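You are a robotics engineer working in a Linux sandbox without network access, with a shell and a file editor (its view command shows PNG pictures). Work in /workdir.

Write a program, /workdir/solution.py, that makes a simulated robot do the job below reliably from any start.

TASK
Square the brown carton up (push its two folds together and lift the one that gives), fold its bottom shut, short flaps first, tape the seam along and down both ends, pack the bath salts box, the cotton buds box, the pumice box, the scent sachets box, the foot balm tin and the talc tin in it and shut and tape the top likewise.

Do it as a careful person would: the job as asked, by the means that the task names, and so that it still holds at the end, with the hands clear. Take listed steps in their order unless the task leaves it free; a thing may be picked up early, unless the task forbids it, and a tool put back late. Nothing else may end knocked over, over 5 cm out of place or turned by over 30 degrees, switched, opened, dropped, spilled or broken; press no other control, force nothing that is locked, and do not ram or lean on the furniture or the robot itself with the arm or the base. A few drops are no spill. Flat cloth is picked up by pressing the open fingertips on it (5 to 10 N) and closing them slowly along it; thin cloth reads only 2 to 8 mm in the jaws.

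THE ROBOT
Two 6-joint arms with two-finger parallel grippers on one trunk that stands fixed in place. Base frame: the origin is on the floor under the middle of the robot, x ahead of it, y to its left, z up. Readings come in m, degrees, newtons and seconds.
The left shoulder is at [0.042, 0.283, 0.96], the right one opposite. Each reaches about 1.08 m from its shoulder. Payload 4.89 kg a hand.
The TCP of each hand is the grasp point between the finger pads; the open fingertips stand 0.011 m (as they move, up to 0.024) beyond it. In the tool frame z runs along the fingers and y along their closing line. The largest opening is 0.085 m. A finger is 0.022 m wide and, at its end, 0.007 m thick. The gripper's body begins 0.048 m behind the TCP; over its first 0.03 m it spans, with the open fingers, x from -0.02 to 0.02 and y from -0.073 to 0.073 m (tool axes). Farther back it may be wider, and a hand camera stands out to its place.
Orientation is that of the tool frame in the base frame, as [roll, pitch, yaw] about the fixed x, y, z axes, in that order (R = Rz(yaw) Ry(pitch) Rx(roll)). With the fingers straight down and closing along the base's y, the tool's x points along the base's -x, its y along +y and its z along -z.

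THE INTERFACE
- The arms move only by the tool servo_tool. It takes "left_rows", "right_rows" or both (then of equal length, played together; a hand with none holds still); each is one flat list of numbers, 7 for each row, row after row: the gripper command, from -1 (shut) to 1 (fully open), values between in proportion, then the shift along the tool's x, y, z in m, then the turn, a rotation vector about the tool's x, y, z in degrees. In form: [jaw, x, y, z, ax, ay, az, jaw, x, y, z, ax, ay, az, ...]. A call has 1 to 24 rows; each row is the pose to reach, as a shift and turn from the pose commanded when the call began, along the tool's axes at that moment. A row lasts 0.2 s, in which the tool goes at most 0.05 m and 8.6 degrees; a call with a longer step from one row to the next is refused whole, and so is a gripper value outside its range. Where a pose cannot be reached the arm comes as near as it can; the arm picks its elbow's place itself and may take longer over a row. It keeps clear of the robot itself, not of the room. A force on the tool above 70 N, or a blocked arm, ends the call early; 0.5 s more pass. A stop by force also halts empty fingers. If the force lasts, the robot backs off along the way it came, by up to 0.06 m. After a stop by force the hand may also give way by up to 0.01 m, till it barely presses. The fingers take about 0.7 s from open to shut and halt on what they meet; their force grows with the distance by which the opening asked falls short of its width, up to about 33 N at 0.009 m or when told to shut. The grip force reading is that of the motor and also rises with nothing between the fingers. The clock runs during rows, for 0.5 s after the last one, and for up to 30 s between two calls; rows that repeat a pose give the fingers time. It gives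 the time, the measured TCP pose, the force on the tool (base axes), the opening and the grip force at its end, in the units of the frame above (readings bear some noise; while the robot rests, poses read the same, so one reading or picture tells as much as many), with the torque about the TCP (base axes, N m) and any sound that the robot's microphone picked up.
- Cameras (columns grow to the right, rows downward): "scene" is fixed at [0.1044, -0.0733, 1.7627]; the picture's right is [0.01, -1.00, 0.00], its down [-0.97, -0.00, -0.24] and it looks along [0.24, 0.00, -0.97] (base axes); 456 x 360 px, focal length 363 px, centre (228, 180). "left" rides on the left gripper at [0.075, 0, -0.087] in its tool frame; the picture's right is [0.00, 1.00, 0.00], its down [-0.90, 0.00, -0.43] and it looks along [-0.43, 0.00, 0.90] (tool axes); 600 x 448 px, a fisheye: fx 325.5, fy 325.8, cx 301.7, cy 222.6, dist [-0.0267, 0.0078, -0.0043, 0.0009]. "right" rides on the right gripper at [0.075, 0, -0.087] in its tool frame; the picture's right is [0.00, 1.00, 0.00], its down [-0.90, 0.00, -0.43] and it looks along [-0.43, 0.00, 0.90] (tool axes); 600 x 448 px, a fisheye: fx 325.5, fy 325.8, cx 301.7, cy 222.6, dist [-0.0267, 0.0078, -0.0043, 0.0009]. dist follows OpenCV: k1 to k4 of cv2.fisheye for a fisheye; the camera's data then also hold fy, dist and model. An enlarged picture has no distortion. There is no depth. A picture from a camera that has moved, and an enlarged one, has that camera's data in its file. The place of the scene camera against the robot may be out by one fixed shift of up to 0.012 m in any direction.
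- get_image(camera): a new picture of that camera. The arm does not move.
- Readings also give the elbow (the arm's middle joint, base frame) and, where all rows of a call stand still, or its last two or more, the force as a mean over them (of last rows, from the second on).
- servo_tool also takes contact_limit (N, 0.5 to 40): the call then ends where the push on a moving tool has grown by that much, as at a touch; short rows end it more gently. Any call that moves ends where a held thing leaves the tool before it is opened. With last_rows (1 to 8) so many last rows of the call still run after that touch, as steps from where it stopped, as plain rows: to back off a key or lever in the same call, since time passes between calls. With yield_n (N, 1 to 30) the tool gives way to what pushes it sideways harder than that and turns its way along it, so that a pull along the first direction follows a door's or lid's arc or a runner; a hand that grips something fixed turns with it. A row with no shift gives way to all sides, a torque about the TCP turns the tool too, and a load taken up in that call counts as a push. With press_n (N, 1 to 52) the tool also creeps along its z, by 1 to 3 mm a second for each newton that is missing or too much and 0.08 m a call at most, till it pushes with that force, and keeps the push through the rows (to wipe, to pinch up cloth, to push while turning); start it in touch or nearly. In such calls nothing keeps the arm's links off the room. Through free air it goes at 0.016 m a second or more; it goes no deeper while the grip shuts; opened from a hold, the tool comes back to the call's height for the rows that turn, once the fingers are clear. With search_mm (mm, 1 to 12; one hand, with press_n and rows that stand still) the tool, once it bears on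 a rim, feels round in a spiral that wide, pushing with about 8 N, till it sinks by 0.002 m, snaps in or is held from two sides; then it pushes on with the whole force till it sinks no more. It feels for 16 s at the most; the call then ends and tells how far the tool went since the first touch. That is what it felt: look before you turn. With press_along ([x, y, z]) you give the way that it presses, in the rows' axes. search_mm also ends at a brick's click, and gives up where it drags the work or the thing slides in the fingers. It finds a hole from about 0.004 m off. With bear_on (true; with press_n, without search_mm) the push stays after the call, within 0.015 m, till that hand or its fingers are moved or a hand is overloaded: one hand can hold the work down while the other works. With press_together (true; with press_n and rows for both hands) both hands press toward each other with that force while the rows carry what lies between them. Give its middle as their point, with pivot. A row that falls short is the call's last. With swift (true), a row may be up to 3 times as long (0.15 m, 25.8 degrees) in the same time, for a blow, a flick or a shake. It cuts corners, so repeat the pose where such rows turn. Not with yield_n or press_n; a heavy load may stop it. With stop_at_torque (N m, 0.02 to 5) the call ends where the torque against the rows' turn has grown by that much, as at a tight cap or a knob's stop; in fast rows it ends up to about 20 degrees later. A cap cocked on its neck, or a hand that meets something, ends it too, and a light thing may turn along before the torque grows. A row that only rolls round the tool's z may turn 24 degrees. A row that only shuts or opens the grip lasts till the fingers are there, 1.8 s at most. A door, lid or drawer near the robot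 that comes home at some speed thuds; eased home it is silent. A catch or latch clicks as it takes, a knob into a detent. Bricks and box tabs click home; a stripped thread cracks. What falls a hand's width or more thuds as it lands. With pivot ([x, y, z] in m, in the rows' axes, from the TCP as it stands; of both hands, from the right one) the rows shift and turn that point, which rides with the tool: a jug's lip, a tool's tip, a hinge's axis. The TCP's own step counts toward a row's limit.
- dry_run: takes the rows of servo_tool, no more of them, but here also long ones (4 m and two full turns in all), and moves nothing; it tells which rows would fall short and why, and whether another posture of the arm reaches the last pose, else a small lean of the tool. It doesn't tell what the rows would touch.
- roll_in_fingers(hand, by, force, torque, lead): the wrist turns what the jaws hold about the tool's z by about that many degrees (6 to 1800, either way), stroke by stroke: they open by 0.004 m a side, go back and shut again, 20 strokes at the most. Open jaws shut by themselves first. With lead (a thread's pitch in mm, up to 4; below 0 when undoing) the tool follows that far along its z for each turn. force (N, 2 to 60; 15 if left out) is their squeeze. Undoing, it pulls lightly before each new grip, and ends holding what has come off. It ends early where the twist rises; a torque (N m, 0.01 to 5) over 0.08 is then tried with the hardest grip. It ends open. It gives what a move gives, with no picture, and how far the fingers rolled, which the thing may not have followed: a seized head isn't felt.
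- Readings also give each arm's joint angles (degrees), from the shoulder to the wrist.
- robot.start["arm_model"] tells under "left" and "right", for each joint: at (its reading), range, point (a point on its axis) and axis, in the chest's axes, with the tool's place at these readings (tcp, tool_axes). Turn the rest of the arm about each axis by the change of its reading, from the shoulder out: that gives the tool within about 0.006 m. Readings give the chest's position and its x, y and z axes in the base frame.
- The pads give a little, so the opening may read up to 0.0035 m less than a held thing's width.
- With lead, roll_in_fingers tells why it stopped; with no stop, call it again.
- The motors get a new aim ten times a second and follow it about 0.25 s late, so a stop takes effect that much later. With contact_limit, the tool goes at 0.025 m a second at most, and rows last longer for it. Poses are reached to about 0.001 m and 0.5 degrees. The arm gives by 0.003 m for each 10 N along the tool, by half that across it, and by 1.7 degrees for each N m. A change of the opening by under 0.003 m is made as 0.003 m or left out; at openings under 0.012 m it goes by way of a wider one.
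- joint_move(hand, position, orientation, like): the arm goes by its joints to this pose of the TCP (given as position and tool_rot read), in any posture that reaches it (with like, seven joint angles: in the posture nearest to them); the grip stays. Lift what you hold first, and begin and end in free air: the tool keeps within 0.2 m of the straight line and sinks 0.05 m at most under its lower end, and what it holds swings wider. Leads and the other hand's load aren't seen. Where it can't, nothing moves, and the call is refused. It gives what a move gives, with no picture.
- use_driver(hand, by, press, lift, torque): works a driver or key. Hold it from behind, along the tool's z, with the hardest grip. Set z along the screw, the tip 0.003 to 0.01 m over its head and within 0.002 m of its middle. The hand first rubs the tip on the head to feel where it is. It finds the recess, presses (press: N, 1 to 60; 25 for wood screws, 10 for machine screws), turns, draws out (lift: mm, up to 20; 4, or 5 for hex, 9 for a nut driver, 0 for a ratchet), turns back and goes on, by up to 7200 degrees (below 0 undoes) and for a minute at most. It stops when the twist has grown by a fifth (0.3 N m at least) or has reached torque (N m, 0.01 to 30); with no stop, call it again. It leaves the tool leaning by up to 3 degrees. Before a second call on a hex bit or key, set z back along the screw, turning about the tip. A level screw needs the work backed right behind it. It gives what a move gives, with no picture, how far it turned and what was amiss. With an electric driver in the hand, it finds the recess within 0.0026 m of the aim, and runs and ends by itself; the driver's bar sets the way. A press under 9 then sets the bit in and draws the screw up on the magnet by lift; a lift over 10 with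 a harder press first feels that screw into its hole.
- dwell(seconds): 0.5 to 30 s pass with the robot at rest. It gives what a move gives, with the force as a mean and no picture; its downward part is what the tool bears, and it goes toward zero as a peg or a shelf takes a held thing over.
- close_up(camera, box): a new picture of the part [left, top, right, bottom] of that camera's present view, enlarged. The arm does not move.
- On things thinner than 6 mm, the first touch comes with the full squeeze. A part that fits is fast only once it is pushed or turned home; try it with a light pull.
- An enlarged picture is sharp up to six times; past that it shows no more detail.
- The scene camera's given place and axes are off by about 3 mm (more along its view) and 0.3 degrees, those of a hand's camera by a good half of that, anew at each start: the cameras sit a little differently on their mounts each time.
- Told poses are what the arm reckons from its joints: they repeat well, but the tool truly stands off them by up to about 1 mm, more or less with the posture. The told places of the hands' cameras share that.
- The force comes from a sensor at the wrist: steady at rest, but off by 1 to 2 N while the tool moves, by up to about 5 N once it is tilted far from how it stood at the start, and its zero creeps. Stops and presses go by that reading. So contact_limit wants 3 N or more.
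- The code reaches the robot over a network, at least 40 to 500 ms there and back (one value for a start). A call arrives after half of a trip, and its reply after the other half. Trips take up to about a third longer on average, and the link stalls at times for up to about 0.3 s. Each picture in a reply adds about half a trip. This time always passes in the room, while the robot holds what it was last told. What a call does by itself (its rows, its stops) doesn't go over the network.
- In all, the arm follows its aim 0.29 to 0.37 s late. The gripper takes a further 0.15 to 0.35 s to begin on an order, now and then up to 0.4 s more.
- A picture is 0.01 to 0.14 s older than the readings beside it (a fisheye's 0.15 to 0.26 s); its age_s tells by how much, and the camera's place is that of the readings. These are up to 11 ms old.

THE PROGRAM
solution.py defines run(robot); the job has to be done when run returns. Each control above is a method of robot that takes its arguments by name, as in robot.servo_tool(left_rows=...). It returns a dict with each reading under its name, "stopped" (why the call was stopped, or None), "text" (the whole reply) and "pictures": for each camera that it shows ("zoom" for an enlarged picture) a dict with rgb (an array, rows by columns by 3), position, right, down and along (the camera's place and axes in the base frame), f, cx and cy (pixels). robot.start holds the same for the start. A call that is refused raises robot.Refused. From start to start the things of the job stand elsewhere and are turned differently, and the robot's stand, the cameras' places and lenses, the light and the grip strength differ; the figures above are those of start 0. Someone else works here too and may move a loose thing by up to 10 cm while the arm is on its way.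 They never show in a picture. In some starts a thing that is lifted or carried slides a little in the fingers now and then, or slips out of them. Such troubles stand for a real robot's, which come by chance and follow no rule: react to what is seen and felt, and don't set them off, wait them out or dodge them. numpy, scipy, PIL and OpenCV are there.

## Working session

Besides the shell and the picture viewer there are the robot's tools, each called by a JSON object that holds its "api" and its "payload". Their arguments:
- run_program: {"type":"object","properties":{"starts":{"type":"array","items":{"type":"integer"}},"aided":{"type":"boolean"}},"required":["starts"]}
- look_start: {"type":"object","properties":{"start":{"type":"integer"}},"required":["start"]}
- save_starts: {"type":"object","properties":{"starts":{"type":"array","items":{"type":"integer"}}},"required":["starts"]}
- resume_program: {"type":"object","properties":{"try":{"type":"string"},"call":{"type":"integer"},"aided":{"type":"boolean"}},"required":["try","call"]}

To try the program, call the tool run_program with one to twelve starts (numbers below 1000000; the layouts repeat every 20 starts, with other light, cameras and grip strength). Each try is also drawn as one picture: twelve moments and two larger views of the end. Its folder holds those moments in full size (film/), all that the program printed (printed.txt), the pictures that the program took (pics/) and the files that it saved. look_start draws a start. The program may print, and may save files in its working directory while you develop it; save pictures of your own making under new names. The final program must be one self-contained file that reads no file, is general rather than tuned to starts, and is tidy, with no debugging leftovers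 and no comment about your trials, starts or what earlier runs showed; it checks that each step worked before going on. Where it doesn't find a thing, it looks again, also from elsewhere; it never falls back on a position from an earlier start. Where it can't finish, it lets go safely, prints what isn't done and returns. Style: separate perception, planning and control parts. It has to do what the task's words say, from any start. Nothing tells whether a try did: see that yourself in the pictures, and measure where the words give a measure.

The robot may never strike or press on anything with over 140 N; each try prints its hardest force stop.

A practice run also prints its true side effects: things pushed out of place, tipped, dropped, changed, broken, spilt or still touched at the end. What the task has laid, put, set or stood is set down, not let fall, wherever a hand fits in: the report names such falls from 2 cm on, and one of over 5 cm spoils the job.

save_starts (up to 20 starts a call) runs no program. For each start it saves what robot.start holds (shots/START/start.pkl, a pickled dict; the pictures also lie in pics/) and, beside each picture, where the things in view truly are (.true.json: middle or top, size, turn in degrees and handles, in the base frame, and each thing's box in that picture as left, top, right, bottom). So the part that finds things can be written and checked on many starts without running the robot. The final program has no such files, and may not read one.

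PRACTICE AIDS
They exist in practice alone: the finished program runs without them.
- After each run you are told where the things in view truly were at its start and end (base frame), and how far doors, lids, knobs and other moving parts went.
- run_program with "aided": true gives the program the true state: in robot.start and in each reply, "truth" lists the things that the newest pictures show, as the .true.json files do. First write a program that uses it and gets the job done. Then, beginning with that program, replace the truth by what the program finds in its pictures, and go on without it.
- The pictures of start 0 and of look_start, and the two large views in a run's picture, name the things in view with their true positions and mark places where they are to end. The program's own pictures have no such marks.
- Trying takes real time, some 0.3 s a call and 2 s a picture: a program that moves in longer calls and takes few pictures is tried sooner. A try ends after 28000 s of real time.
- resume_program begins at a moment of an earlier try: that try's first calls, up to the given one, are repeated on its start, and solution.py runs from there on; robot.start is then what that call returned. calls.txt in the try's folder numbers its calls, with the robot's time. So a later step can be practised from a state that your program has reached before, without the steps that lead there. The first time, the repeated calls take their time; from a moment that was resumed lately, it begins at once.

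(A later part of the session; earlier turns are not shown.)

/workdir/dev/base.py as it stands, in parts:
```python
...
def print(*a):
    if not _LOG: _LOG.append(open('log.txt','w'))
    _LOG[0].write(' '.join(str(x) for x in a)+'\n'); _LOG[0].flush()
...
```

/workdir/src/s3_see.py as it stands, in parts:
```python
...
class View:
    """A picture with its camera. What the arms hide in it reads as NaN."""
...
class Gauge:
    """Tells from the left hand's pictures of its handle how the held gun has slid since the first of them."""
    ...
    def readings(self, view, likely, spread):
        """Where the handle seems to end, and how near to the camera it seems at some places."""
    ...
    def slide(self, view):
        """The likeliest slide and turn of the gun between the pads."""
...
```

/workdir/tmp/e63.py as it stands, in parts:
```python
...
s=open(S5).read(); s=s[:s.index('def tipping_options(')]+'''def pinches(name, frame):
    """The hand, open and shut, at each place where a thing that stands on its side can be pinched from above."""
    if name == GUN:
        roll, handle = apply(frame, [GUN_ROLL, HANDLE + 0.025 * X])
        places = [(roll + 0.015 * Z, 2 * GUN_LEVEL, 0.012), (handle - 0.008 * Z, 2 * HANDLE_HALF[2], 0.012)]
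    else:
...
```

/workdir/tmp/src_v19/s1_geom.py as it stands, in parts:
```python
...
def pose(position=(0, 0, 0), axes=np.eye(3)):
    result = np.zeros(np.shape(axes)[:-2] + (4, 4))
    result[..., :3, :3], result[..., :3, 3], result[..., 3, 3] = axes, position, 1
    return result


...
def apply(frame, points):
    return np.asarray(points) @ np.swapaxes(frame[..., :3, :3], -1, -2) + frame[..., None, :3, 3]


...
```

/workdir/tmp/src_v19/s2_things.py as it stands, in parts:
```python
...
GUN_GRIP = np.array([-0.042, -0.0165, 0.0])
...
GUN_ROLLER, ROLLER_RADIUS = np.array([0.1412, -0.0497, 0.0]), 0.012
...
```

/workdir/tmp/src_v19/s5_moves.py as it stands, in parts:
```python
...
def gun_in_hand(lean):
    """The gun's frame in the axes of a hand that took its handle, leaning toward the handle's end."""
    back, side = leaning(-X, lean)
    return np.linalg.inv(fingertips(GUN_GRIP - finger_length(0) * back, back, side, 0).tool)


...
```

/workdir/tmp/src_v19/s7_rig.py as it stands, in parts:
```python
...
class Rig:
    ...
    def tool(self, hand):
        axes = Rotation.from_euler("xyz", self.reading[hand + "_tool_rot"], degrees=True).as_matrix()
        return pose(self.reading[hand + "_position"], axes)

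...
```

{"api": "run_program", "payload": {"starts": [142,143,145,146,147,148,150,151,152,153,154,155]}}

```text
start 142: the program ran to its end; ended at 1197 s after 537 calls; force stops 0; side effects: none; picture: runs/087_start142/film.png
truly, at the start (base frame, m): bath salts box middle [0.484, -0.267, 0.766], turned -39.0 degrees; brown carton inside top [0.679, 0.183, 0.826], turned -135.0 degrees; cotton buds box middle [0.564, -0.158, 0.764], turned -135.0 degrees; pumice box middle [0.414, -0.166, 0.762], turned -135.0 degrees; scent sachets box middle [0.49, -0.09, 0.763], turned -135.0 degrees; foot balm tin middle [0.328, -0.047, 0.763], turned 80.0 degrees; talc tin middle [0.381, 0.025, 0.767], turned 13.0 degrees; brown carton right top flap middle [0.64, -0.039, 0.752], turned to -0.0 degrees (shut 90.0, open 0.0); carton leaflet middle [0.769, -0.246, 0.873], turned -142.0 degrees; brown carton left bottom flap middle [0.675, 0.237, 0.756], turned to 0.0 degrees (shut 90.0, open 0.0); brown carton back top flap middle [0.667, -0.017, 0.759], turned to 0.0 degrees (shut 90.0, open 0.0); brown carton right wall middle [0.58, 0.021, 0.752], turned to 2.0 degrees (shut 90.0, open 0.0); brown carton front bottom flap middle [0.648, 0.215, 0.75], turned to 0.0 degrees (shut 90.0, open 0.0); brown carton back wall middle [0.605, 0.046, 0.759], turned to 178.0 degrees (shut 90.0, open 0.0); brown carton left wall middle [0.736, 0.177, 0.756], turned to 2.0 degrees (shut 90.0, open 0.0); brown carton right bottom flap middle [0.52, 0.081, 0.752], turned to -0.0 degrees (shut 90.0, open 0.0)
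truly, at the end (base frame, m): brown carton middle [0.733, 0.053, 0.8], turned -128.0 degrees; pumice box middle [0.714, 0.156, 0.805], turned -128.0 degrees; talc tin middle [0.67, 0.099, 0.801], turned -35.0 degrees
truly, parts that move: brown carton right top flap turns from 90 (shut) to 0 (open) degrees: -0 at the start, -0.3 to 108.6 on the way, 88.2 at the end; brown carton left bottom flap turns from 90 (shut) to 0 (open) degrees: 0 at the start, 0 to 134.4 on the way, 89.7 at the end; brown carton back top flap turns from 90 (shut) to 0 (open) degrees: 0 at the start, -5.2 to 90.3 on the way, 49.9 at the end; brown carton right wall turns from 90 (shut) to 0 (open) degrees: 2 at the start, 2 to 91.1 on the way, 88.4 at the end; brown carton front bottom flap turns from 90 (shut) to 0 (open) degrees: 0 at the start, 0 to 90.3 on the way, 90 at the end; brown carton back wall turns from 90 (shut) to 0 (open) degrees: 178 at the start, 53.1 to 178 on the way, 91.6 at the end; brown carton left wall turns from 90 (shut) to 0 (open) degrees: 2 at the start, 2 to 126.9 on the way, 88.4 at the end; brown carton right bottom flap turns from 90 (shut) to 0 (open) degrees: -0 at the start, -0 to 146.6 on the way, 89.7 at the end
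Stopped: the gun has slid too far in the fingers. Not done: tape the top; put the tape gun back.
Not packed: nothing.

start 143: the program ran to its end; ended at 1097 s after 454 calls; force stops 0; side effects: none; picture: runs/087_start143/film.png
truly, at the start (base frame, m): brown carton middle [0.434, 0.177, 0.75], turned 78.0 degrees; bath salts box middle [0.449, -0.197, 0.766], turned 78.0 degrees; brown carton inside top [0.478, 0.168, 0.826], turned 78.0 degrees; cotton buds box middle [0.56, -0.063, 0.764], turned -90.0 degrees; pumice box middle [0.364, -0.115, 0.762], turned 131.0 degrees; scent sachets box middle [0.447, -0.004, 0.763], turned 41.0 degrees; foot balm tin middle [0.356, -0.213, 0.763], turned 165.0 degrees; talc tin middle [0.34, -0.031, 0.767], turned -25.0 degrees; brown carton back bottom flap middle [0.552, 0.305, 0.759], turned to 0.0 degrees (shut 90.0, open 0.0); brown carton back wall middle [0.465, 0.324, 0.759], turned to 178.0 degrees (shut 90.0, open 0.0); carton leaflet middle [0.751, -0.001, 0.873], turned -88.0 degrees; brown carton back top flap middle [0.379, 0.342, 0.759], turned to 0.0 degrees (shut 90.0, open 0.0); packing board middle [0.455, 0.195, 0.744], turned -90.0 degrees; brown carton front bottom flap middle [0.521, 0.158, 0.75], turned to 0.0 degrees (shut 90.0, open 0.0); brown carton left bottom flap middle [0.51, 0.125, 0.756], turned to 0.0 degrees (shut 90.0, open 0.0); brown carton left wall middle [0.427, 0.143, 0.756], turned to 2.0 degrees (shut 90.0, open 0.0)
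truly, at the end (base frame, m): brown carton middle [0.416, 0.193, 0.8], turned 58.0 degrees
truly, parts that move: brown carton back bottom flap turns from 90 (shut) to 0 (open) degrees: 0 at the start, -0.3 to 90.3 on the way, 90 at the end; brown carton back wall turns from 90 (shut) to 0 (open) degrees: 178 at the start, 53.1 to 178 on the way, 92.5 at the end; brown carton back top flap turns from 90 (shut) to 0 (open) degrees: 0 at the start, -1.4 to 90.3 on the way, 90.2 at the end; brown carton front bottom flap turns from 90 (shut) to 0 (open) degrees: 0 at the start, 0 to 90.3 on the way, 90 at the end; brown carton left bottom flap turns from 90 (shut) to 0 (open) degrees: 0 at the start, 0 to 138.3 on the way, 89.7 at the end; brown carton left wall turns from 90 (shut) to 0 (open) degrees: 2 at the start, 2 to 126.9 on the way, 87.5 at the end; brown carton right wall turns from 90 (shut) to 0 (open) degrees: 2 at the start, 2 to 89.9 on the way, 87.5 at the end; brown carton right top flap turns from 90 (shut) to 0 (open) degrees: -0 at the start, -0 to 107.5 on the way, 89.9 at the end

start 145: the program ran to its end; ended at 1182 s after 443 calls; force stops 0; side effects: none; picture: runs/087_start145/film.png
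truly, at the start (base frame, m): brown carton middle [0.444, 0.254, 0.75], turned -90.0 degrees; bath salts box middle [0.525, -0.189, 0.766], turned -170.0 degrees; brown carton inside top [0.4, 0.255, 0.826], turned -90.0 degrees; cotton buds box middle [0.557, -0.069, 0.764], turned -90.0 degrees; pumice box middle [0.43, -0.219, 0.762], turned 6.0 degrees; scent sachets box middle [0.437, -0.064, 0.763], turned 82.0 degrees; foot balm tin middle [0.399, -0.153, 0.763], turned 80.0 degrees; talc tin middle [0.367, -0.079, 0.767], turned -113.0 degrees; brown carton left top flap middle [0.53, 0.289, 0.756], turned to 0.0 degrees (shut 90.0, open 0.0); brown carton front top flap middle [0.533, 0.254, 0.75], turned to 0.0 degrees (shut 90.0, open 0.0); red tape gun middle [0.458, 0.516, 0.777], turned -2.0 degrees; brown carton left wall middle [0.445, 0.29, 0.756], turned to 2.0 degrees (shut 90.0, open 0.0); packing board middle [0.454, 0.189, 0.744], turned -90.0 degrees; brown carton left bottom flap middle [0.36, 0.29, 0.756], turned to 0.0 degrees (shut 90.0, open 0.0); brown carton right top flap middle [0.528, 0.069, 0.752], turned to -0.0 degrees (shut 90.0, open 0.0); brown carton back top flap middle [0.532, 0.104, 0.759], turned to 0.0 degrees (shut 90.0, open 0.0)
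truly, at the end (base frame, m): brown carton middle [0.55, 0.112, 0.8], turned -122.0 degrees
truly, parts that move: brown carton left top flap turns from 90 (shut) to 0 (open) degrees: 0 at the start, 0 to 109.1 on the way, 89.9 at the end; brown carton front top flap turns from 90 (shut) to 0 (open) degrees: 0 at the start, -0.6 to 90.3 on the way, 90.2 at the end; brown carton left wall turns from 90 (shut) to 0 (open) degrees: 2 at the start, 2 to 126.8 on the way, 88.2 at the end; brown carton left bottom flap turns from 90 (shut) to 0 (open) degrees: 0 at the start, 0 to 139.8 on the way, 89.7 at the end; brown carton right top flap turns from 90 (shut) to 0 (open) degrees: -0 at the start, -0 to 108.2 on the way, 89.9 at the end; brown carton back top flap turns from 90 (shut) to 0 (open) degrees: 0 at the start, -1.6 to 90.3 on the way, 90.2 at the end; brown carton right wall turns from 90 (shut) to 0 (open) degrees: 2 at the start, 2 to 126.8 on the way, 88.2 at the end; brown carton right bottom flap turns from 90 (shut) to 0 (open) degrees: -0 at the start, -0 to 140.6 on the way, 89.7 at the end

start 146: the program ran to its end; ended at 1240 s after 494 calls; force stops 0; side effects: none; picture: runs/087_start146/film.png
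truly, at the start (base frame, m): bath salts box middle [0.469, -0.231, 0.766], turned -136.0 degrees; brown carton inside top [0.672, 0.185, 0.826], turned -136.0 degrees; cotton buds box middle [0.528, -0.156, 0.764], turned 157.0 degrees; pumice box middle [0.409, -0.111, 0.762], turned 133.0 degrees; scent sachets box middle [0.477, -0.084, 0.763], turned -136.0 degrees; foot balm tin middle [0.301, -0.061, 0.763], turned -108.0 degrees; talc tin middle [0.43, 0.003, 0.767], turned 89.0 degrees; brown carton left bottom flap middle [0.669, 0.239, 0.756], turned to 0.0 degrees (shut 90.0, open 0.0); carton leaflet middle [0.776, -0.24, 0.873], turned -136.0 degrees; brown carton back top flap middle [0.656, -0.015, 0.759], turned to 0.0 degrees (shut 90.0, open 0.0); brown carton front bottom flap middle [0.641, 0.217, 0.75], turned to 0.0 degrees (shut 90.0, open 0.0); brown carton right wall middle [0.569, 0.025, 0.752], turned to 2.0 degrees (shut 90.0, open 0.0); brown carton back wall middle [0.595, 0.049, 0.759], turned to 178.0 degrees (shut 90.0, open 0.0); brown carton left wall middle [0.728, 0.178, 0.756], turned to 2.0 degrees (shut 90.0, open 0.0); red tape gun middle [0.899, 0.326, 0.777], turned -48.0 degrees; brown carton right bottom flap middle [0.51, 0.086, 0.752], turned to -0.0 degrees (shut 90.0, open 0.0)
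truly, at the end (base frame, m): brown carton middle [0.712, -0.001, 0.8], turned -136.0 degrees
truly, parts that move: brown carton left bottom flap turns from 90 (shut) to 0 (open) degrees: 0 at the start, 0 to 138.6 on the way, 89.7 at the end; brown carton back top flap turns from 90 (shut) to 0 (open) degrees: 0 at the start, 0 to 90.3 on the way, 90.2 at the end; brown carton front bottom flap turns from 90 (shut) to 0 (open) degrees: 0 at the start, 0 to 90.3 on the way, 90 at the end; brown carton right wall turns from 90 (shut) to 0 (open) degrees: 2 at the start, 2 to 89.1 on the way, 87.4 at the end; brown carton back wall turns from 90 (shut) to 0 (open) degrees: 178 at the start, 52.4 to 178 on the way, 92.6 at the end; brown carton left wall turns from 90 (shut) to 0 (open) degrees: 2 at the start, 2 to 127.6 on the way, 87.4 at the end; brown carton right bottom flap turns from 90 (shut) to 0 (open) degrees: -0 at the start, -0 to 138.8 on the way, 89.7 at the end; brown carton left top flap turns from 90 (shut) to 0 (open) degrees: 0 at the start, 0 to 107.7 on the way, 89.9 at the end

start 147: the program ran to its end; ended at 1677 s after 679 calls; force stops 0; side effects: none; picture: runs/087_start147/film.png
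truly, at the start (base frame, m): bath salts box middle [0.609, -0.262, 0.766], turned -36.0 degrees; brown carton inside top [0.821, 0.183, 0.826], turned -135.0 degrees; cotton buds box middle [0.721, -0.166, 0.764], turned -162.0 degrees; pumice box middle [0.555, -0.166, 0.762], turned -135.0 degrees; scent sachets box middle [0.62, -0.104, 0.763], turned 43.0 degrees; foot balm tin middle [0.452, -0.105, 0.763], turned -150.0 degrees; talc tin middle [0.514, -0.025, 0.767], turned -125.0 degrees; brown carton back bottom flap middle [0.683, 0.109, 0.759], turned to 0.0 degrees (shut 90.0, open 0.0); brown carton right bottom flap middle [0.661, 0.081, 0.752], turned to -0.0 degrees (shut 90.0, open 0.0); brown carton front bottom flap middle [0.789, 0.215, 0.75], turned to 0.0 degrees (shut 90.0, open 0.0); brown carton back wall middle [0.746, 0.046, 0.759], turned to 178.0 degrees (shut 90.0, open 0.0); brown carton right wall middle [0.721, 0.021, 0.752], turned to 2.0 degrees (shut 90.0, open 0.0); brown carton left bottom flap middle [0.817, 0.237, 0.756], turned to 0.0 degrees (shut 90.0, open 0.0); packing board middle [0.813, 0.099, 0.744], turned -135.0 degrees; brown carton left wall middle [0.877, 0.177, 0.756], turned to 2.0 degrees (shut 90.0, open 0.0); brown carton back top flap middle [0.809, -0.017, 0.759], turned to 0.0 degrees (shut 90.0, open 0.0)
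truly, at the end (base frame, m): brown carton middle [0.765, -0.017, 0.8], turned -136.0 degrees
truly, parts that move: brown carton back bottom flap turns from 90 (shut) to 0 (open) degrees: 0 at the start, -0.3 to 90.3 on the way, 90 at the end; brown carton right bottom flap turns from 90 (shut) to 0 (open) degrees: -0 at the start, -0 to 135.8 on the way, 89.7 at the end; brown carton front bottom flap turns from 90 (shut) to 0 (open) degrees: 0 at the start, 0 to 90.3 on the way, 90 at the end; brown carton back wall turns from 90 (shut) to 0 (open) degrees: 178 at the start, 53.2 to 178 on the way, 92 at the end; brown carton right wall turns from 90 (shut) to 0 (open) degrees: 2 at the start, 2 to 89.9 on the way, 88 at the end; brown carton left bottom flap turns from 90 (shut) to 0 (open) degrees: 0 at the start, 0 to 143.1 on the way, 89.7 at the end; brown carton left wall turns from 90 (shut) to 0 (open) degrees: 2 at the start, 2 to 126.8 on the way, 88 at the end; brown carton back top flap turns from 90 (shut) to 0 (open) degrees: 0 at the start, -1.5 to 90.3 on the way, 90.2 at the end

start 148: the program ran to its end; ended at 1024 s after 416 calls; force stops 0; side effects: none; picture: runs/087_start148/film.png
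truly, at the start (base frame, m): bath salts box middle [0.56, -0.175, 0.766], turned -90.0 degrees; brown carton inside top [0.4, 0.26, 0.826], turned -90.0 degrees; cotton buds box middle [0.586, -0.091, 0.764], turned -16.0 degrees; pumice box middle [0.441, -0.165, 0.762], turned -19.0 degrees; scent sachets box middle [0.443, -0.041, 0.763], turned 87.0 degrees; foot balm tin middle [0.336, -0.14, 0.763], turned -166.0 degrees; talc tin middle [0.319, -0.063, 0.767], turned 115.0 degrees; brown carton left top flap middle [0.53, 0.295, 0.756], turned to 0.0 degrees (shut 90.0, open 0.0); brown carton left wall middle [0.445, 0.295, 0.756], turned to 2.0 degrees (shut 90.0, open 0.0); brown carton front top flap middle [0.534, 0.26, 0.75], turned to 0.0 degrees (shut 90.0, open 0.0); red tape gun middle [0.457, 0.522, 0.777], turned -2.0 degrees; brown carton left bottom flap middle [0.36, 0.295, 0.756], turned to 0.0 degrees (shut 90.0, open 0.0); brown carton front bottom flap middle [0.356, 0.26, 0.75], turned to 0.0 degrees (shut 90.0, open 0.0); packing board middle [0.455, 0.195, 0.744], turned -90.0 degrees; carton leaflet middle [0.745, 0.04, 0.873], turned -92.0 degrees; brown carton right top flap middle [0.53, 0.075, 0.752], turned to -0.0 degrees (shut 90.0, open 0.0)
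truly, at the end (base frame, m): brown carton middle [0.559, 0.22, 0.8], turned -104.0 degrees
truly, parts that move: brown carton left top flap turns from 90 (shut) to 0 (open) degrees: 0 at the start, 0 to 109.2 on the way, 89.9 at the end; brown carton left wall turns from 90 (shut) to 0 (open) degrees: 2 at the start, 2 to 127 on the way, 88.4 at the end; brown carton front top flap turns from 90 (shut) to 0 (open) degrees: 0 at the start, -0.6 to 90.3 on the way, 90.2 at the end; brown carton left bottom flap turns from 90 (shut) to 0 (open) degrees: 0 at the start, 0 to 140.2 on the way, 89.7 at the end; brown carton front bottom flap turns from 90 (shut) to 0 (open) degrees: 0 at the start, 0 to 90.3 on the way, 90 at the end; brown carton right top flap turns from 90 (shut) to 0 (open) degrees: -0 at the start, -0 to 108.2 on the way, 89.9 at the end; brown carton right wall turns from 90 (shut) to 0 (open) degrees: 2 at the start, 2 to 127 on the way, 88.4 at the end; brown carton right bottom flap turns from 90 (shut) to 0 (open) degrees: -0 at the start, -0 to 140.1 on the way, 89.8 at the end

start 150: the program ran to its end; ended at 1016 s after 418 calls; force stops 0; side effects: none; picture: runs/087_start150/film.png
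truly, at the start (base frame, m): bath salts box middle [0.473, -0.216, 0.766], turned -43.0 degrees; brown carton inside top [0.674, 0.177, 0.826], turned -135.0 degrees; cotton buds box middle [0.556, -0.163, 0.764], turned -135.0 degrees; pumice box middle [0.406, -0.171, 0.762], turned -135.0 degrees; scent sachets box middle [0.489, -0.104, 0.763], turned -135.0 degrees; foot balm tin middle [0.348, -0.113, 0.763], turned -65.0 degrees; talc tin middle [0.367, -0.025, 0.767], turned -127.0 degrees; carton leaflet middle [0.794, -0.25, 0.873], turned -132.0 degrees; brown carton left bottom flap middle [0.67, 0.231, 0.756], turned to 0.0 degrees (shut 90.0, open 0.0); brown carton front bottom flap middle [0.643, 0.209, 0.75], turned to 0.0 degrees (shut 90.0, open 0.0); brown carton right top flap middle [0.633, -0.045, 0.752], turned to -0.0 degrees (shut 90.0, open 0.0); brown carton left wall middle [0.73, 0.17, 0.756], turned to 2.0 degrees (shut 90.0, open 0.0); brown carton back top flap middle [0.661, -0.023, 0.759], turned to 0.0 degrees (shut 90.0, open 0.0); red tape gun middle [0.899, 0.321, 0.777], turned -47.0 degrees; brown carton right wall middle [0.573, 0.015, 0.752], turned to 2.0 degrees (shut 90.0, open 0.0); brown carton back wall middle [0.598, 0.04, 0.759], turned to 178.0 degrees (shut 90.0, open 0.0)
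truly, at the end (base frame, m): brown carton middle [0.73, 0.044, 0.8], turned -128.0 degrees
truly, parts that move: brown carton left bottom flap turns from 90 (shut) to 0 (open) degrees: 0 at the start, 0 to 142.7 on the way, 89.7 at the end; brown carton front bottom flap turns from 90 (shut) to 0 (open) degrees: 0 at the start, 0 to 90.3 on the way, 90 at the end; brown carton right top flap turns from 90 (shut) to 0 (open) degrees: -0 at the start, -0 to 107.6 on the way, 89.9 at the end; brown carton left wall turns from 90 (shut) to 0 (open) degrees: 2 at the start, 2 to 126.8 on the way, 87.5 at the end; brown carton back top flap turns from 90 (shut) to 0 (open) degrees: 0 at the start, -0.5 to 90.3 on the way, 90.2 at the end; brown carton right wall turns from 90 (shut) to 0 (open) degrees: 2 at the start, 2 to 90.5 on the way, 87.5 at the end; brown carton back wall turns from 90 (shut) to 0 (open) degrees: 178 at the start, 53.2 to 178 on the way, 92.5 at the end; brown carton left top flap turns from 90 (shut) to 0 (open) degrees: 0 at the start, 0 to 109 on the way, 89.9 at the end

start 151: the program ran to its end; ended at 1037 s after 424 calls; force stops 0; side effects: none; picture: runs/087_start151/film.png
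truly, at the start (base frame, m): bath salts box middle [0.611, -0.182, 0.766], turned -90.0 degrees; brown carton inside top [0.448, 0.252, 0.826], turned -90.0 degrees; cotton buds box middle [0.642, -0.088, 0.764], turned -172.0 degrees; pumice box middle [0.544, -0.203, 0.762], turned 79.0 degrees; scent sachets box middle [0.51, -0.075, 0.763], turned -90.0 degrees; foot balm tin middle [0.439, -0.196, 0.763], turned -57.0 degrees; talc tin middle [0.415, -0.046, 0.767], turned 51.0 degrees; brown carton left wall middle [0.493, 0.287, 0.756], turned to 2.0 degrees (shut 90.0, open 0.0); brown carton left top flap middle [0.577, 0.288, 0.756], turned to 0.0 degrees (shut 90.0, open 0.0); brown carton front top flap middle [0.582, 0.253, 0.75], turned to 0.0 degrees (shut 90.0, open 0.0); brown carton left bottom flap middle [0.408, 0.287, 0.756], turned to 0.0 degrees (shut 90.0, open 0.0); packing board middle [0.503, 0.187, 0.744], turned -90.0 degrees; brown carton front bottom flap middle [0.404, 0.252, 0.75], turned to 0.0 degrees (shut 90.0, open 0.0); brown carton back wall middle [0.494, 0.102, 0.759], turned to 178.0 degrees (shut 90.0, open 0.0); brown carton back top flap middle [0.583, 0.103, 0.759], turned to 0.0 degrees (shut 90.0, open 0.0); red tape gun middle [0.503, 0.514, 0.777], turned -2.0 degrees
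truly, at the end (base frame, m): brown carton middle [0.573, 0.201, 0.8], turned -112.0 degrees
truly, parts that move: brown carton left wall turns from 90 (shut) to 0 (open) degrees: 2 at the start, 2 to 126.9 on the way, 88.2 at the end; brown carton left top flap turns from 90 (shut) to 0 (open) degrees: 0 at the start, 0 to 109.3 on the way, 89.9 at the end; brown carton front top flap turns from 90 (shut) to 0 (open) degrees: 0 at the start, 0 to 90.3 on the way, 90.3 at the end; brown carton left bottom flap turns from 90 (shut) to 0 (open) degrees: 0 at the start, 0 to 145.5 on the way, 89.7 at the end; brown carton front bottom flap turns from 90 (shut) to 0 (open) degrees: 0 at the start, -0.2 to 90.3 on the way, 90 at the end; brown carton back wall turns from 90 (shut) to 0 (open) degrees: 178 at the start, 53.1 to 178 on the way, 91.8 at the end; brown carton back top flap turns from 90 (shut) to 0 (open) degrees: 0 at the start, -1.7 to 90.3 on the way, 90.2 at the end; brown carton right top flap turns from 90 (shut) to 0 (open) degrees: -0 at the start, -0 to 108.1 on the way, 89.9 at the end

start 152: the program ran to its end; ended at 1252 s after 480 calls; force stops 0; side effects: none; picture: runs/087_start152/film.png
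truly, at the start (base frame, m): brown carton middle [0.395, 0.26, 0.75], turned -90.0 degrees; bath salts box middle [0.492, -0.158, 0.766], turned 6.0 degrees; brown carton inside top [0.35, 0.26, 0.826], turned -90.0 degrees; cotton buds box middle [0.542, -0.045, 0.764], turned 117.0 degrees; pumice box middle [0.41, -0.175, 0.762], turned -90.0 degrees; scent sachets box middle [0.431, -0.065, 0.763], turned -176.0 degrees; foot balm tin middle [0.26, -0.204, 0.763], turned -101.0 degrees; talc tin middle [0.266, -0.063, 0.767], turned 35.0 degrees; carton leaflet middle [0.736, 0.058, 0.873], turned -88.0 degrees; red tape gun middle [0.407, 0.522, 0.777], turned -2.0 degrees; brown carton left top flap middle [0.48, 0.295, 0.756], turned to 0.0 degrees (shut 90.0, open 0.0); brown carton right top flap middle [0.48, 0.075, 0.752], turned to -0.0 degrees (shut 90.0, open 0.0); brown carton front top flap middle [0.484, 0.26, 0.75], turned to 0.0 degrees (shut 90.0, open 0.0); brown carton back top flap middle [0.484, 0.11, 0.759], turned to 0.0 degrees (shut 90.0, open 0.0); brown carton left wall middle [0.395, 0.295, 0.756], turned to 2.0 degrees (shut 90.0, open 0.0); brown carton right wall middle [0.395, 0.075, 0.752], turned to 2.0 degrees (shut 90.0, open 0.0)
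truly, at the end (base frame, m): brown carton middle [0.504, 0.079, 0.8], turned -120.0 degrees
truly, parts that move: brown carton left top flap turns from 90 (shut) to 0 (open) degrees: 0 at the start, 0 to 107.8 on the way, 89.9 at the end; brown carton right top flap turns from 90 (shut) to 0 (open) degrees: -0 at the start, -0 to 107.9 on the way, 89.9 at the end; brown carton front top flap turns from 90 (shut) to 0 (open) degrees: 0 at the start, 0 to 90.3 on the way, 90.3 at the end; brown carton back top flap turns from 90 (shut) to 0 (open) degrees: 0 at the start, -0.8 to 90.3 on the way, 90.2 at the end; brown carton left wall turns from 90 (shut) to 0 (open) degrees: 2 at the start, 2 to 127.1 on the way, 89.5 at the end; brown carton right wall turns from 90 (shut) to 0 (open) degrees: 2 at the start, 2 to 127.1 on the way, 89.5 at the end; brown carton left bottom flap turns from 90 (shut) to 0 (open) degrees: 0 at the start, 0 to 139.1 on the way, 89.7 at the end; brown carton front bottom flap turns from 90 (shut) to 0 (open) degrees: 0 at the start, 0 to 90.3 on the way, 90 at the end

start 153: the program ran to its end; ended at 1180 s after 446 calls; force stops 0; side effects: none; picture: runs/087_start153/film.png
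truly, at the start (base frame, m): brown carton middle [0.38, 0.204, 0.75], turned -90.0 degrees; bath salts box middle [0.477, -0.196, 0.766], turned 2.0 degrees; brown carton inside top [0.335, 0.203, 0.826], turned -90.0 degrees; cotton buds box middle [0.446, -0.107, 0.764], turned -89.0 degrees; pumice box middle [0.374, -0.2, 0.762], turned -170.0 degrees; scent sachets box middle [0.316, -0.116, 0.763], turned -53.0 degrees; foot balm tin middle [0.352, -0.272, 0.763], turned 174.0 degrees; talc tin middle [0.233, -0.154, 0.767], turned -117.0 degrees; carton leaflet middle [0.727, 0.012, 0.873], turned -85.0 degrees; brown carton right top flap middle [0.465, 0.019, 0.752], turned to -0.0 degrees (shut 90.0, open 0.0); brown carton back top flap middle [0.469, 0.054, 0.759], turned to 0.0 degrees (shut 90.0, open 0.0); brown carton right wall middle [0.38, 0.018, 0.752], turned to 2.0 degrees (shut 90.0, open 0.0); red tape gun middle [0.39, 0.465, 0.777], turned -2.0 degrees; brown carton back wall middle [0.38, 0.054, 0.759], turned to 178.0 degrees (shut 90.0, open 0.0); brown carton left top flap middle [0.464, 0.239, 0.756], turned to 0.0 degrees (shut 90.0, open 0.0); brown carton front top flap middle [0.468, 0.204, 0.75], turned to 0.0 degrees (shut 90.0, open 0.0)
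truly, at the end (base frame, m): brown carton middle [0.487, 0.103, 0.8], turned -119.0 degrees
truly, parts that move: brown carton right top flap turns from 90 (shut) to 0 (open) degrees: -0 at the start, -0 to 108.8 on the way, 89.9 at the end; brown carton back top flap turns from 90 (shut) to 0 (open) degrees: 0 at the start, -1.9 to 90.3 on the way, 90.2 at the end; brown carton right wall turns from 90 (shut) to 0 (open) degrees: 2 at the start, 2 to 126.9 on the way, 90.4 at the end; brown carton back wall turns from 90 (shut) to 0 (open) degrees: 178 at the start, 53.1 to 178 on the way, 89.6 at the end; brown carton left top flap turns from 90 (shut) to 0 (open) degrees: 0 at the start, 0 to 108.7 on the way, 89.9 at the end; brown carton front top flap turns from 90 (shut) to 0 (open) degrees: 0 at the start, 0 to 90.3 on the way, 90.3 at the end; brown carton left wall turns from 90 (shut) to 0 (open) degrees: 2 at the start, 2 to 126.9 on the way, 90.4 at the end; brown carton left bottom flap turns from 90 (shut) to 0 (open) degrees: 0 at the start, 0 to 140.3 on the way, 89.7 at the end

start 154: the program ran to its end; ended at 1059 s after 411 calls; force stops 0; side effects: none; picture: runs/087_start154/film.png
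truly, at the start (base frame, m): bath salts box middle [0.484, -0.237, 0.766], turned -135.0 degrees; brown carton inside top [0.679, 0.183, 0.826], turned -135.0 degrees; cotton buds box middle [0.586, -0.158, 0.764], turned 136.0 degrees; pumice box middle [0.38, -0.137, 0.762], turned -161.0 degrees; scent sachets box middle [0.498, -0.125, 0.763], turned -33.0 degrees; foot balm tin middle [0.299, -0.06, 0.763], turned -42.0 degrees; talc tin middle [0.41, 0.014, 0.767], turned 100.0 degrees; brown carton left bottom flap middle [0.675, 0.237, 0.756], turned to 0.0 degrees (shut 90.0, open 0.0); brown carton front bottom flap middle [0.648, 0.215, 0.75], turned to 0.0 degrees (shut 90.0, open 0.0); carton leaflet middle [0.775, -0.267, 0.873], turned -137.0 degrees; brown carton left wall middle [0.736, 0.177, 0.756], turned to 2.0 degrees (shut 90.0, open 0.0); red tape gun middle [0.904, 0.329, 0.777], turned -47.0 degrees; packing board middle [0.672, 0.099, 0.744], turned -135.0 degrees; brown carton left top flap middle [0.796, 0.117, 0.756], turned to 0.0 degrees (shut 90.0, open 0.0); brown carton back bottom flap middle [0.542, 0.109, 0.759], turned to 0.0 degrees (shut 90.0, open 0.0); brown carton front top flap middle [0.773, 0.089, 0.75], turned to 0.0 degrees (shut 90.0, open 0.0)
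truly, at the end (base frame, m): brown carton middle [0.738, 0.052, 0.8], turned -126.0 degrees
truly, parts that move: brown carton left bottom flap turns from 90 (shut) to 0 (open) degrees: 0 at the start, 0 to 140.2 on the way, 89.7 at the end; brown carton front bottom flap turns from 90 (shut) to 0 (open) degrees: 0 at the start, 0 to 90.3 on the way, 90 at the end; brown carton left wall turns from 90 (shut) to 0 (open) degrees: 2 at the start, 2 to 127 on the way, 88.6 at the end; brown carton left top flap turns from 90 (shut) to 0 (open) degrees: 0 at the start, 0 to 109.3 on the way, 90 at the end; brown carton back bottom flap turns from 90 (shut) to 0 (open) degrees: 0 at the start, 0 to 90.3 on the way, 90 at the end; brown carton front top flap turns from 90 (shut) to 0 (open) degrees: 0 at the start, -3 to 90.3 on the way, 90.3 at the end; brown carton right top flap turns from 90 (shut) to 0 (open) degrees: -0 at the start, -0 to 106.6 on the way, 90 at the end; brown carton back top flap turns from 90 (shut) to 0 (open) degrees: 0 at the start, 0 to 90.3 on the way, 90.2 at the end

start 155: the program ran to its end; ended at 1462 s after 571 calls; force stops 0; side effects: none; picture: runs/087_start155/film.png
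truly, at the start (base frame, m): brown carton middle [0.445, 0.11, 0.75], turned -90.0 degrees; bath salts box middle [0.316, -0.203, 0.766], turned 95.0 degrees; brown carton inside top [0.4, 0.11, 0.826], turned -90.0 degrees; cotton buds box middle [0.594, -0.311, 0.764], turned 116.0 degrees; pumice box middle [0.434, -0.359, 0.762], turned -159.0 degrees; scent sachets box middle [0.46, -0.217, 0.763], turned -90.0 degrees; foot balm tin middle [0.3, -0.351, 0.763], turned 150.0 degrees; talc tin middle [0.393, -0.258, 0.767], turned 65.0 degrees; brown carton left top flap middle [0.53, 0.145, 0.756], turned to 0.0 degrees (shut 90.0, open 0.0); brown carton front top flap middle [0.534, 0.11, 0.75], turned to 0.0 degrees (shut 90.0, open 0.0); brown carton left wall middle [0.445, 0.145, 0.756], turned to 2.0 degrees (shut 90.0, open 0.0); red tape gun middle [0.457, 0.372, 0.777], turned -2.0 degrees; carton leaflet middle [0.76, -0.065, 0.873], turned -94.0 degrees; packing board middle [0.455, 0.045, 0.744], turned -90.0 degrees; brown carton back top flap middle [0.534, -0.04, 0.759], turned to 0.0 degrees (shut 90.0, open 0.0); brown carton left bottom flap middle [0.36, 0.145, 0.756], turned to 0.0 degrees (shut 90.0, open 0.0)
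truly, at the end (base frame, m): brown carton middle [0.497, 0.097, 0.8], turned -112.0 degrees
truly, parts that move: brown carton left top flap turns from 90 (shut) to 0 (open) degrees: 0 at the start, 0 to 109.8 on the way, 89.9 at the end; brown carton front top flap turns from 90 (shut) to 0 (open) degrees: 0 at the start, 0 to 90.3 on the way, 90.2 at the end; brown carton left wall turns from 90 (shut) to 0 (open) degrees: 2 at the start, 2 to 126 on the way, 87.4 at the end; brown carton back top flap turns from 90 (shut) to 0 (open) degrees: 0 at the start, -2.1 to 90.3 on the way, 90.2 at the end; brown carton left bottom flap turns from 90 (shut) to 0 (open) degrees: 0 at the start, 0 to 140.2 on the way, 89.7 at the end; brown carton right top flap turns from 90 (shut) to 0 (open) degrees: -0 at the start, -0 to 109 on the way, 89.9 at the end; brown carton right wall turns from 90 (shut) to 0 (open) degrees: 2 at the start, 2 to 126 on the way, 87.4 at the end; brown carton right bottom flap turns from 90 (shut) to 0 (open) degrees: -0 at the start, -0 to 138.8 on the way, 89.7 at the end
```

```bash
cd /workdir && cat > tmp/gp.py <<'EOF'
import glob,json,numpy as np
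from PIL import Image
fs=[]
for f in sorted(glob.glob('runs/*/pics/*_left.png')):
    a=np.array(Image.open(f).convert('RGB')).astype(float)
    b=a[200:330,300:335]
    if (b[...,0]>1.4*b[...,1]+3).mean()>0.3: fs.append(f)
json.dump(fs,open('tmp/gpics.json','w'))
EOF
python3 tmp/gp.py; python3 tmp/g19b.py
```

```text
Counter({0: 125, 14: 5, 17: 2, 8: 1}) [(0, 429), (1, 59), (2, 10), (3, 7), (4, 3), (5, 4), (6, 2), (23, 4), (30, 1), (31, 2)]
[('runs/070_start98/pics/548_left.png', 0, '36 0'), ('runs/071_start113/pics/200_left.png', 0, '39 0'), ('runs/071_start114/pics/169_left.png', 0, '73 0'), ('runs/077_start132/pics/146_left.png', 31, '22 31'), ('runs/077_start132/pics/147_left.png', 31, '22 31'), ('runs/077_start133/pics/472_left.png', 0, '32 0'), ('runs/080_start132/pics/147_left.png', 30, '22 30'), ('runs/087_start142/pics/485_left.png', 0, '4 7'), ('runs/087_start142/pics/486_left.png', 0, '4 7'), ('runs/087_start142/pics/515_left.png', 0, '4 7'), ('runs/087_start142/pics/516_left.png', 0, '5 8'), ('runs/087_start142/pics/545_left.png', 0, '4 7'), ('runs/087_start142/pics/546_left.png', 0, '4 7'), ('runs/087_start142/pics/575_left.png', 0, '5 8'), ('runs/087_start142/pics/576_left.png', 0, '5 8'), ('runs/087_start147/pics/169_left.png', 0, '13 4'), ('runs/087_start147/pics/171_left.png', 0, '13 4'), ('runs/087_start147/pics/190_left.png', 0, '15 6'), ('runs/087_start155/pics/469_left.png', 23, '17 23'), ('runs/087_start155/pics/470_left.png', 23, '17 23'), ('runs/087_start155/pics/507_left.png', 23, '17 23'), ('runs/087_start155/pics/508_left.png', 23, '17 23')]
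```

View /workdir/tmp/m.png

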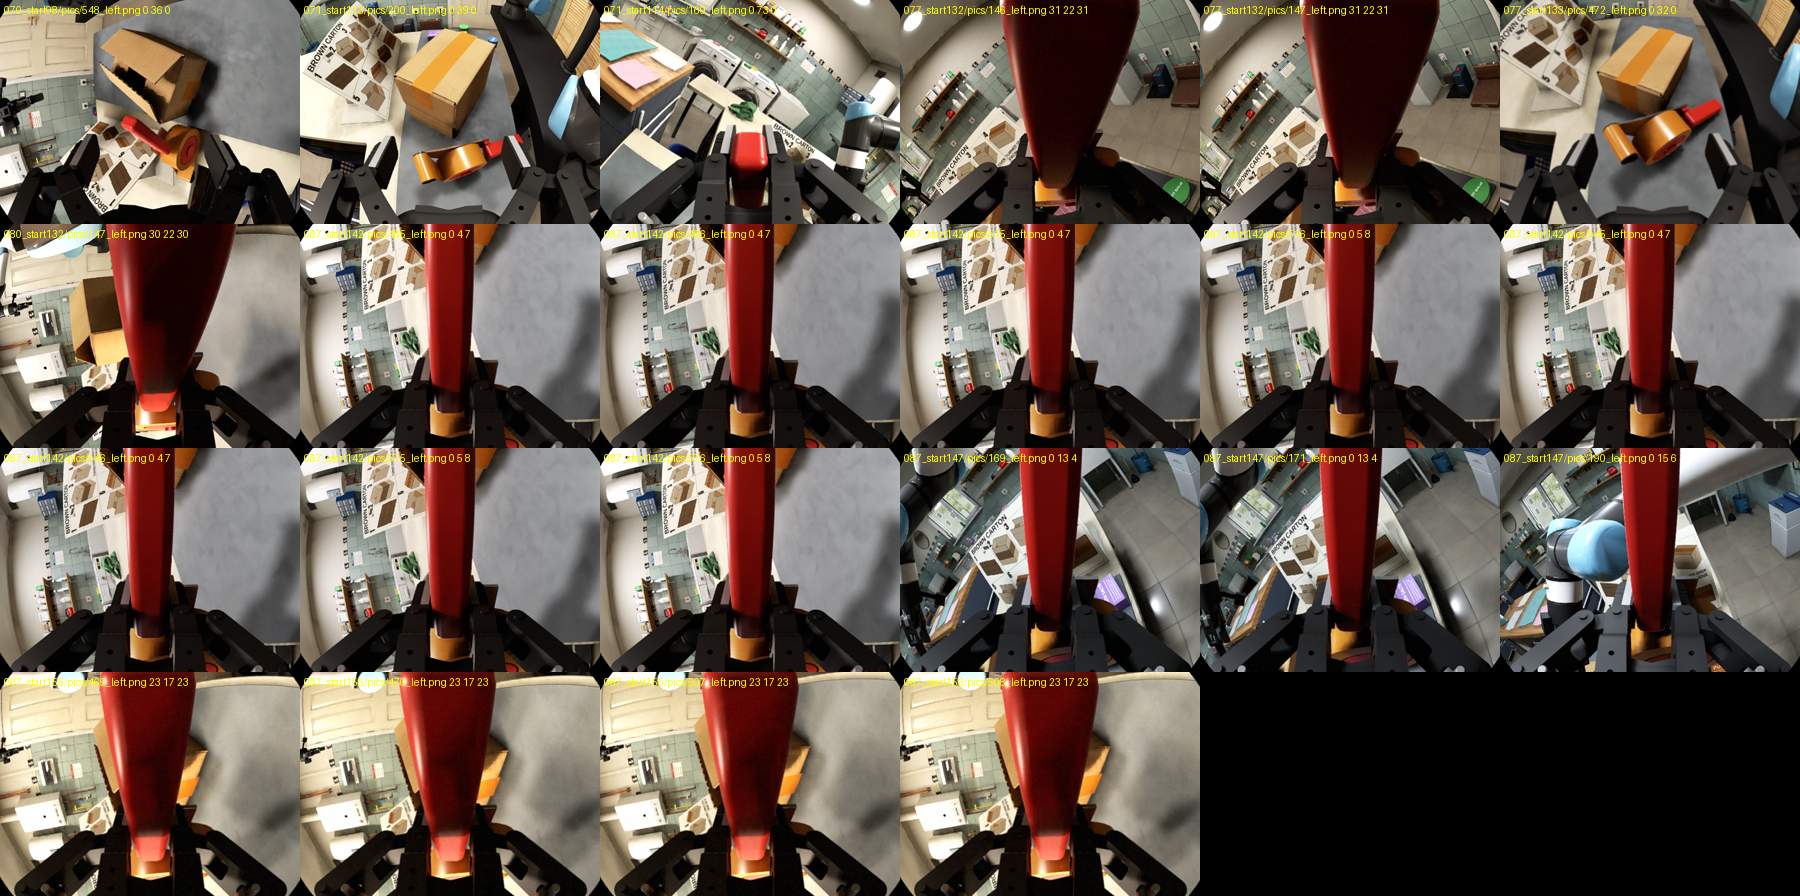

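```bash
cd /workdir && cat > tmp/g20.py <<'EOF'
import pickle, glob, json, os, sys, numpy as np
from PIL import Image
ns={}
exec(''.join(open(f).read() for f in sorted(glob.glob('src/s[1-8]_*.py'))),ns)
globals().update({k:ns[k] for k in 'View Gauge pose gun_in_hand apart Rotation apply GUN_GRIP GUN_ROLLER X Y Z'.split()})
def load(f):
    p=json.load(open(f[:-3]+'json')); p['rgb']=np.array(Image.open(f).convert('RGB')); return View(p)
red=set(json.load(open('tmp/gpics.json')))
ax=Rotation.from_matrix(np.column_stack([(0,1,0),(-0.903,0,-0.43),(-0.43,0,0.903)])).as_matrix()
cam=pose(np.array([0.075,0,-0.087]),ax)
def series(pat):
  for d in sorted(glob.glob('runs/%s/pics'%pat)):
    g=None
    for f in sorted(glob.glob(d+'/*_left.png')):
        if f not in red: g=None; continue
        v=load(f); tool=pose(v.origin,v.axes)@np.linalg.inv(cam); first=False
        if tool[2,3]<0.795:
            tilt=np.degrees(np.arccos(-tool[2,2])); lean=min((0,8,14,17,20),key=lambda l:abs(l-tilt))
            g=Gauge(v,tool@gun_in_hand(lean)); first=True
        elif tool[2,2]<-0.5: g=None
        if g: yield f,g,v,first
if __name__=='__main__':
  for f,g,v,first in series(sys.argv[1]):
    r=g.readings(v,g.first[0],0.007); h=np.linalg.inv(g.gun)[2,3]-0.008; s=g.slide(v)
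    print(f[5:],'F' if first else ' ',round(r[0]*1e3,1),np.round(np.exp(r[1:]/h)*1e3,1),'du %.1f dw %.1f'%((apply(s,[GUN_GRIP])-GUN_GRIP)[0,0]*1e3,(apply(s,[GUN_ROLLER])-GUN_ROLLER)[0,2]*1e3))
EOF
python3 tmp/g20.py 087_start142; python3 - <<'EOF'
from PIL import Image
import glob,json
fs=[f for f in json.load(open('tmp/gpics.json')) if '087_start142' in f]; print([f[-12:-9] for f in fs])
EOF
```

```text
087_start142/pics/119_left.png F 25.6 [22.  22.1 22.1 22.1] du 0.0 dw 0.0
087_start142/pics/122_left.png   23.9 [20.7 20.5 22.  21.9] du -0.1 dw -1.3
087_start142/pics/127_left.png   23.5 [21.8 21.8 21.9 22. ] du -0.5 dw -0.9
087_start142/pics/129_left.png   23.6 [21.8 21.8 21.9 22. ] du -0.5 dw -0.9
087_start142/pics/186_left.png   22.4 [20.5 19.9 19.4 19.3] du -1.5 dw 9.5
087_start142/pics/218_left.png F 25.5 [21.8 21.9 21.8 21.9] du 0.0 dw 0.0
087_start142/pics/221_left.png   24.3 [20.5 20.3 21.8 21.6] du 0.0 dw -1.0
087_start142/pics/226_left.png   23.3 [21.6 21.7 21.8 21.8] du -0.5 dw -1.0
087_start142/pics/228_left.png   23.3 [21.6 21.7 21.8 21.8] du -0.5 dw -1.0
087_start142/pics/273_left.png   23.6 [21.7 21.7 21.7 21.2] du -0.6 dw -0.8
087_start142/pics/482_left.png F 24.8 [21.8 21.9 21.8 22. ] du 0.0 dw 0.0
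087_start142/pics/485_left.png   23.2 [20.3 20.2 21.1 15.3] du -2.3 dw 21.4
087_start142/pics/486_left.png   23.1 [20.3 20.2 21.2 15.4] du -2.2 dw 20.8
087_start142/pics/512_left.png F 25.6 [22.  22.  21.7 22. ] du 0.0 dw 0.0
087_start142/pics/515_left.png   24.2 [20.6 20.4 20.7 15.4] du -2.2 dw 22.0
087_start142/pics/516_left.png   24.3 [20.6 20.4 20.5 15.4] du -2.2 dw 22.4
087_start142/pics/542_left.png F 25.5 [21.9 22.  21.7 22.1] du 0.0 dw 0.0
087_start142/pics/545_left.png   24.3 [20.6 20.5 21.1 15.5] du -2.2 dw 21.1
087_start142/pics/546_left.png   24.2 [20.6 20.5 21.2 15.5] du -2.2 dw 20.5
087_start142/pics/572_left.png F 25.7 [22.1 22.2 21.7 22.2] du 0.0 dw 0.0
087_start142/pics/575_left.png   25.3 [20.7 20.4 21.  15.4] du -2.0 dw 23.4
087_start142/pics/576_left.png   25.3 [20.7 20.4 20.9 15.5] du -2.0 dw 23.3
['050', '065', '073', '088', '105', '114', '119', '122', '127', '129', '186', '201', '214', '218', '221', '226', '228', '273', '298', '312', '322', '334', '366', '375', '393', '441', '454', '469', '478', '482', '485', '486', '497', '508', '512', '515', '516', '527', '538', '542', '545', '546', '557', '568', '572', '575', '576']
```

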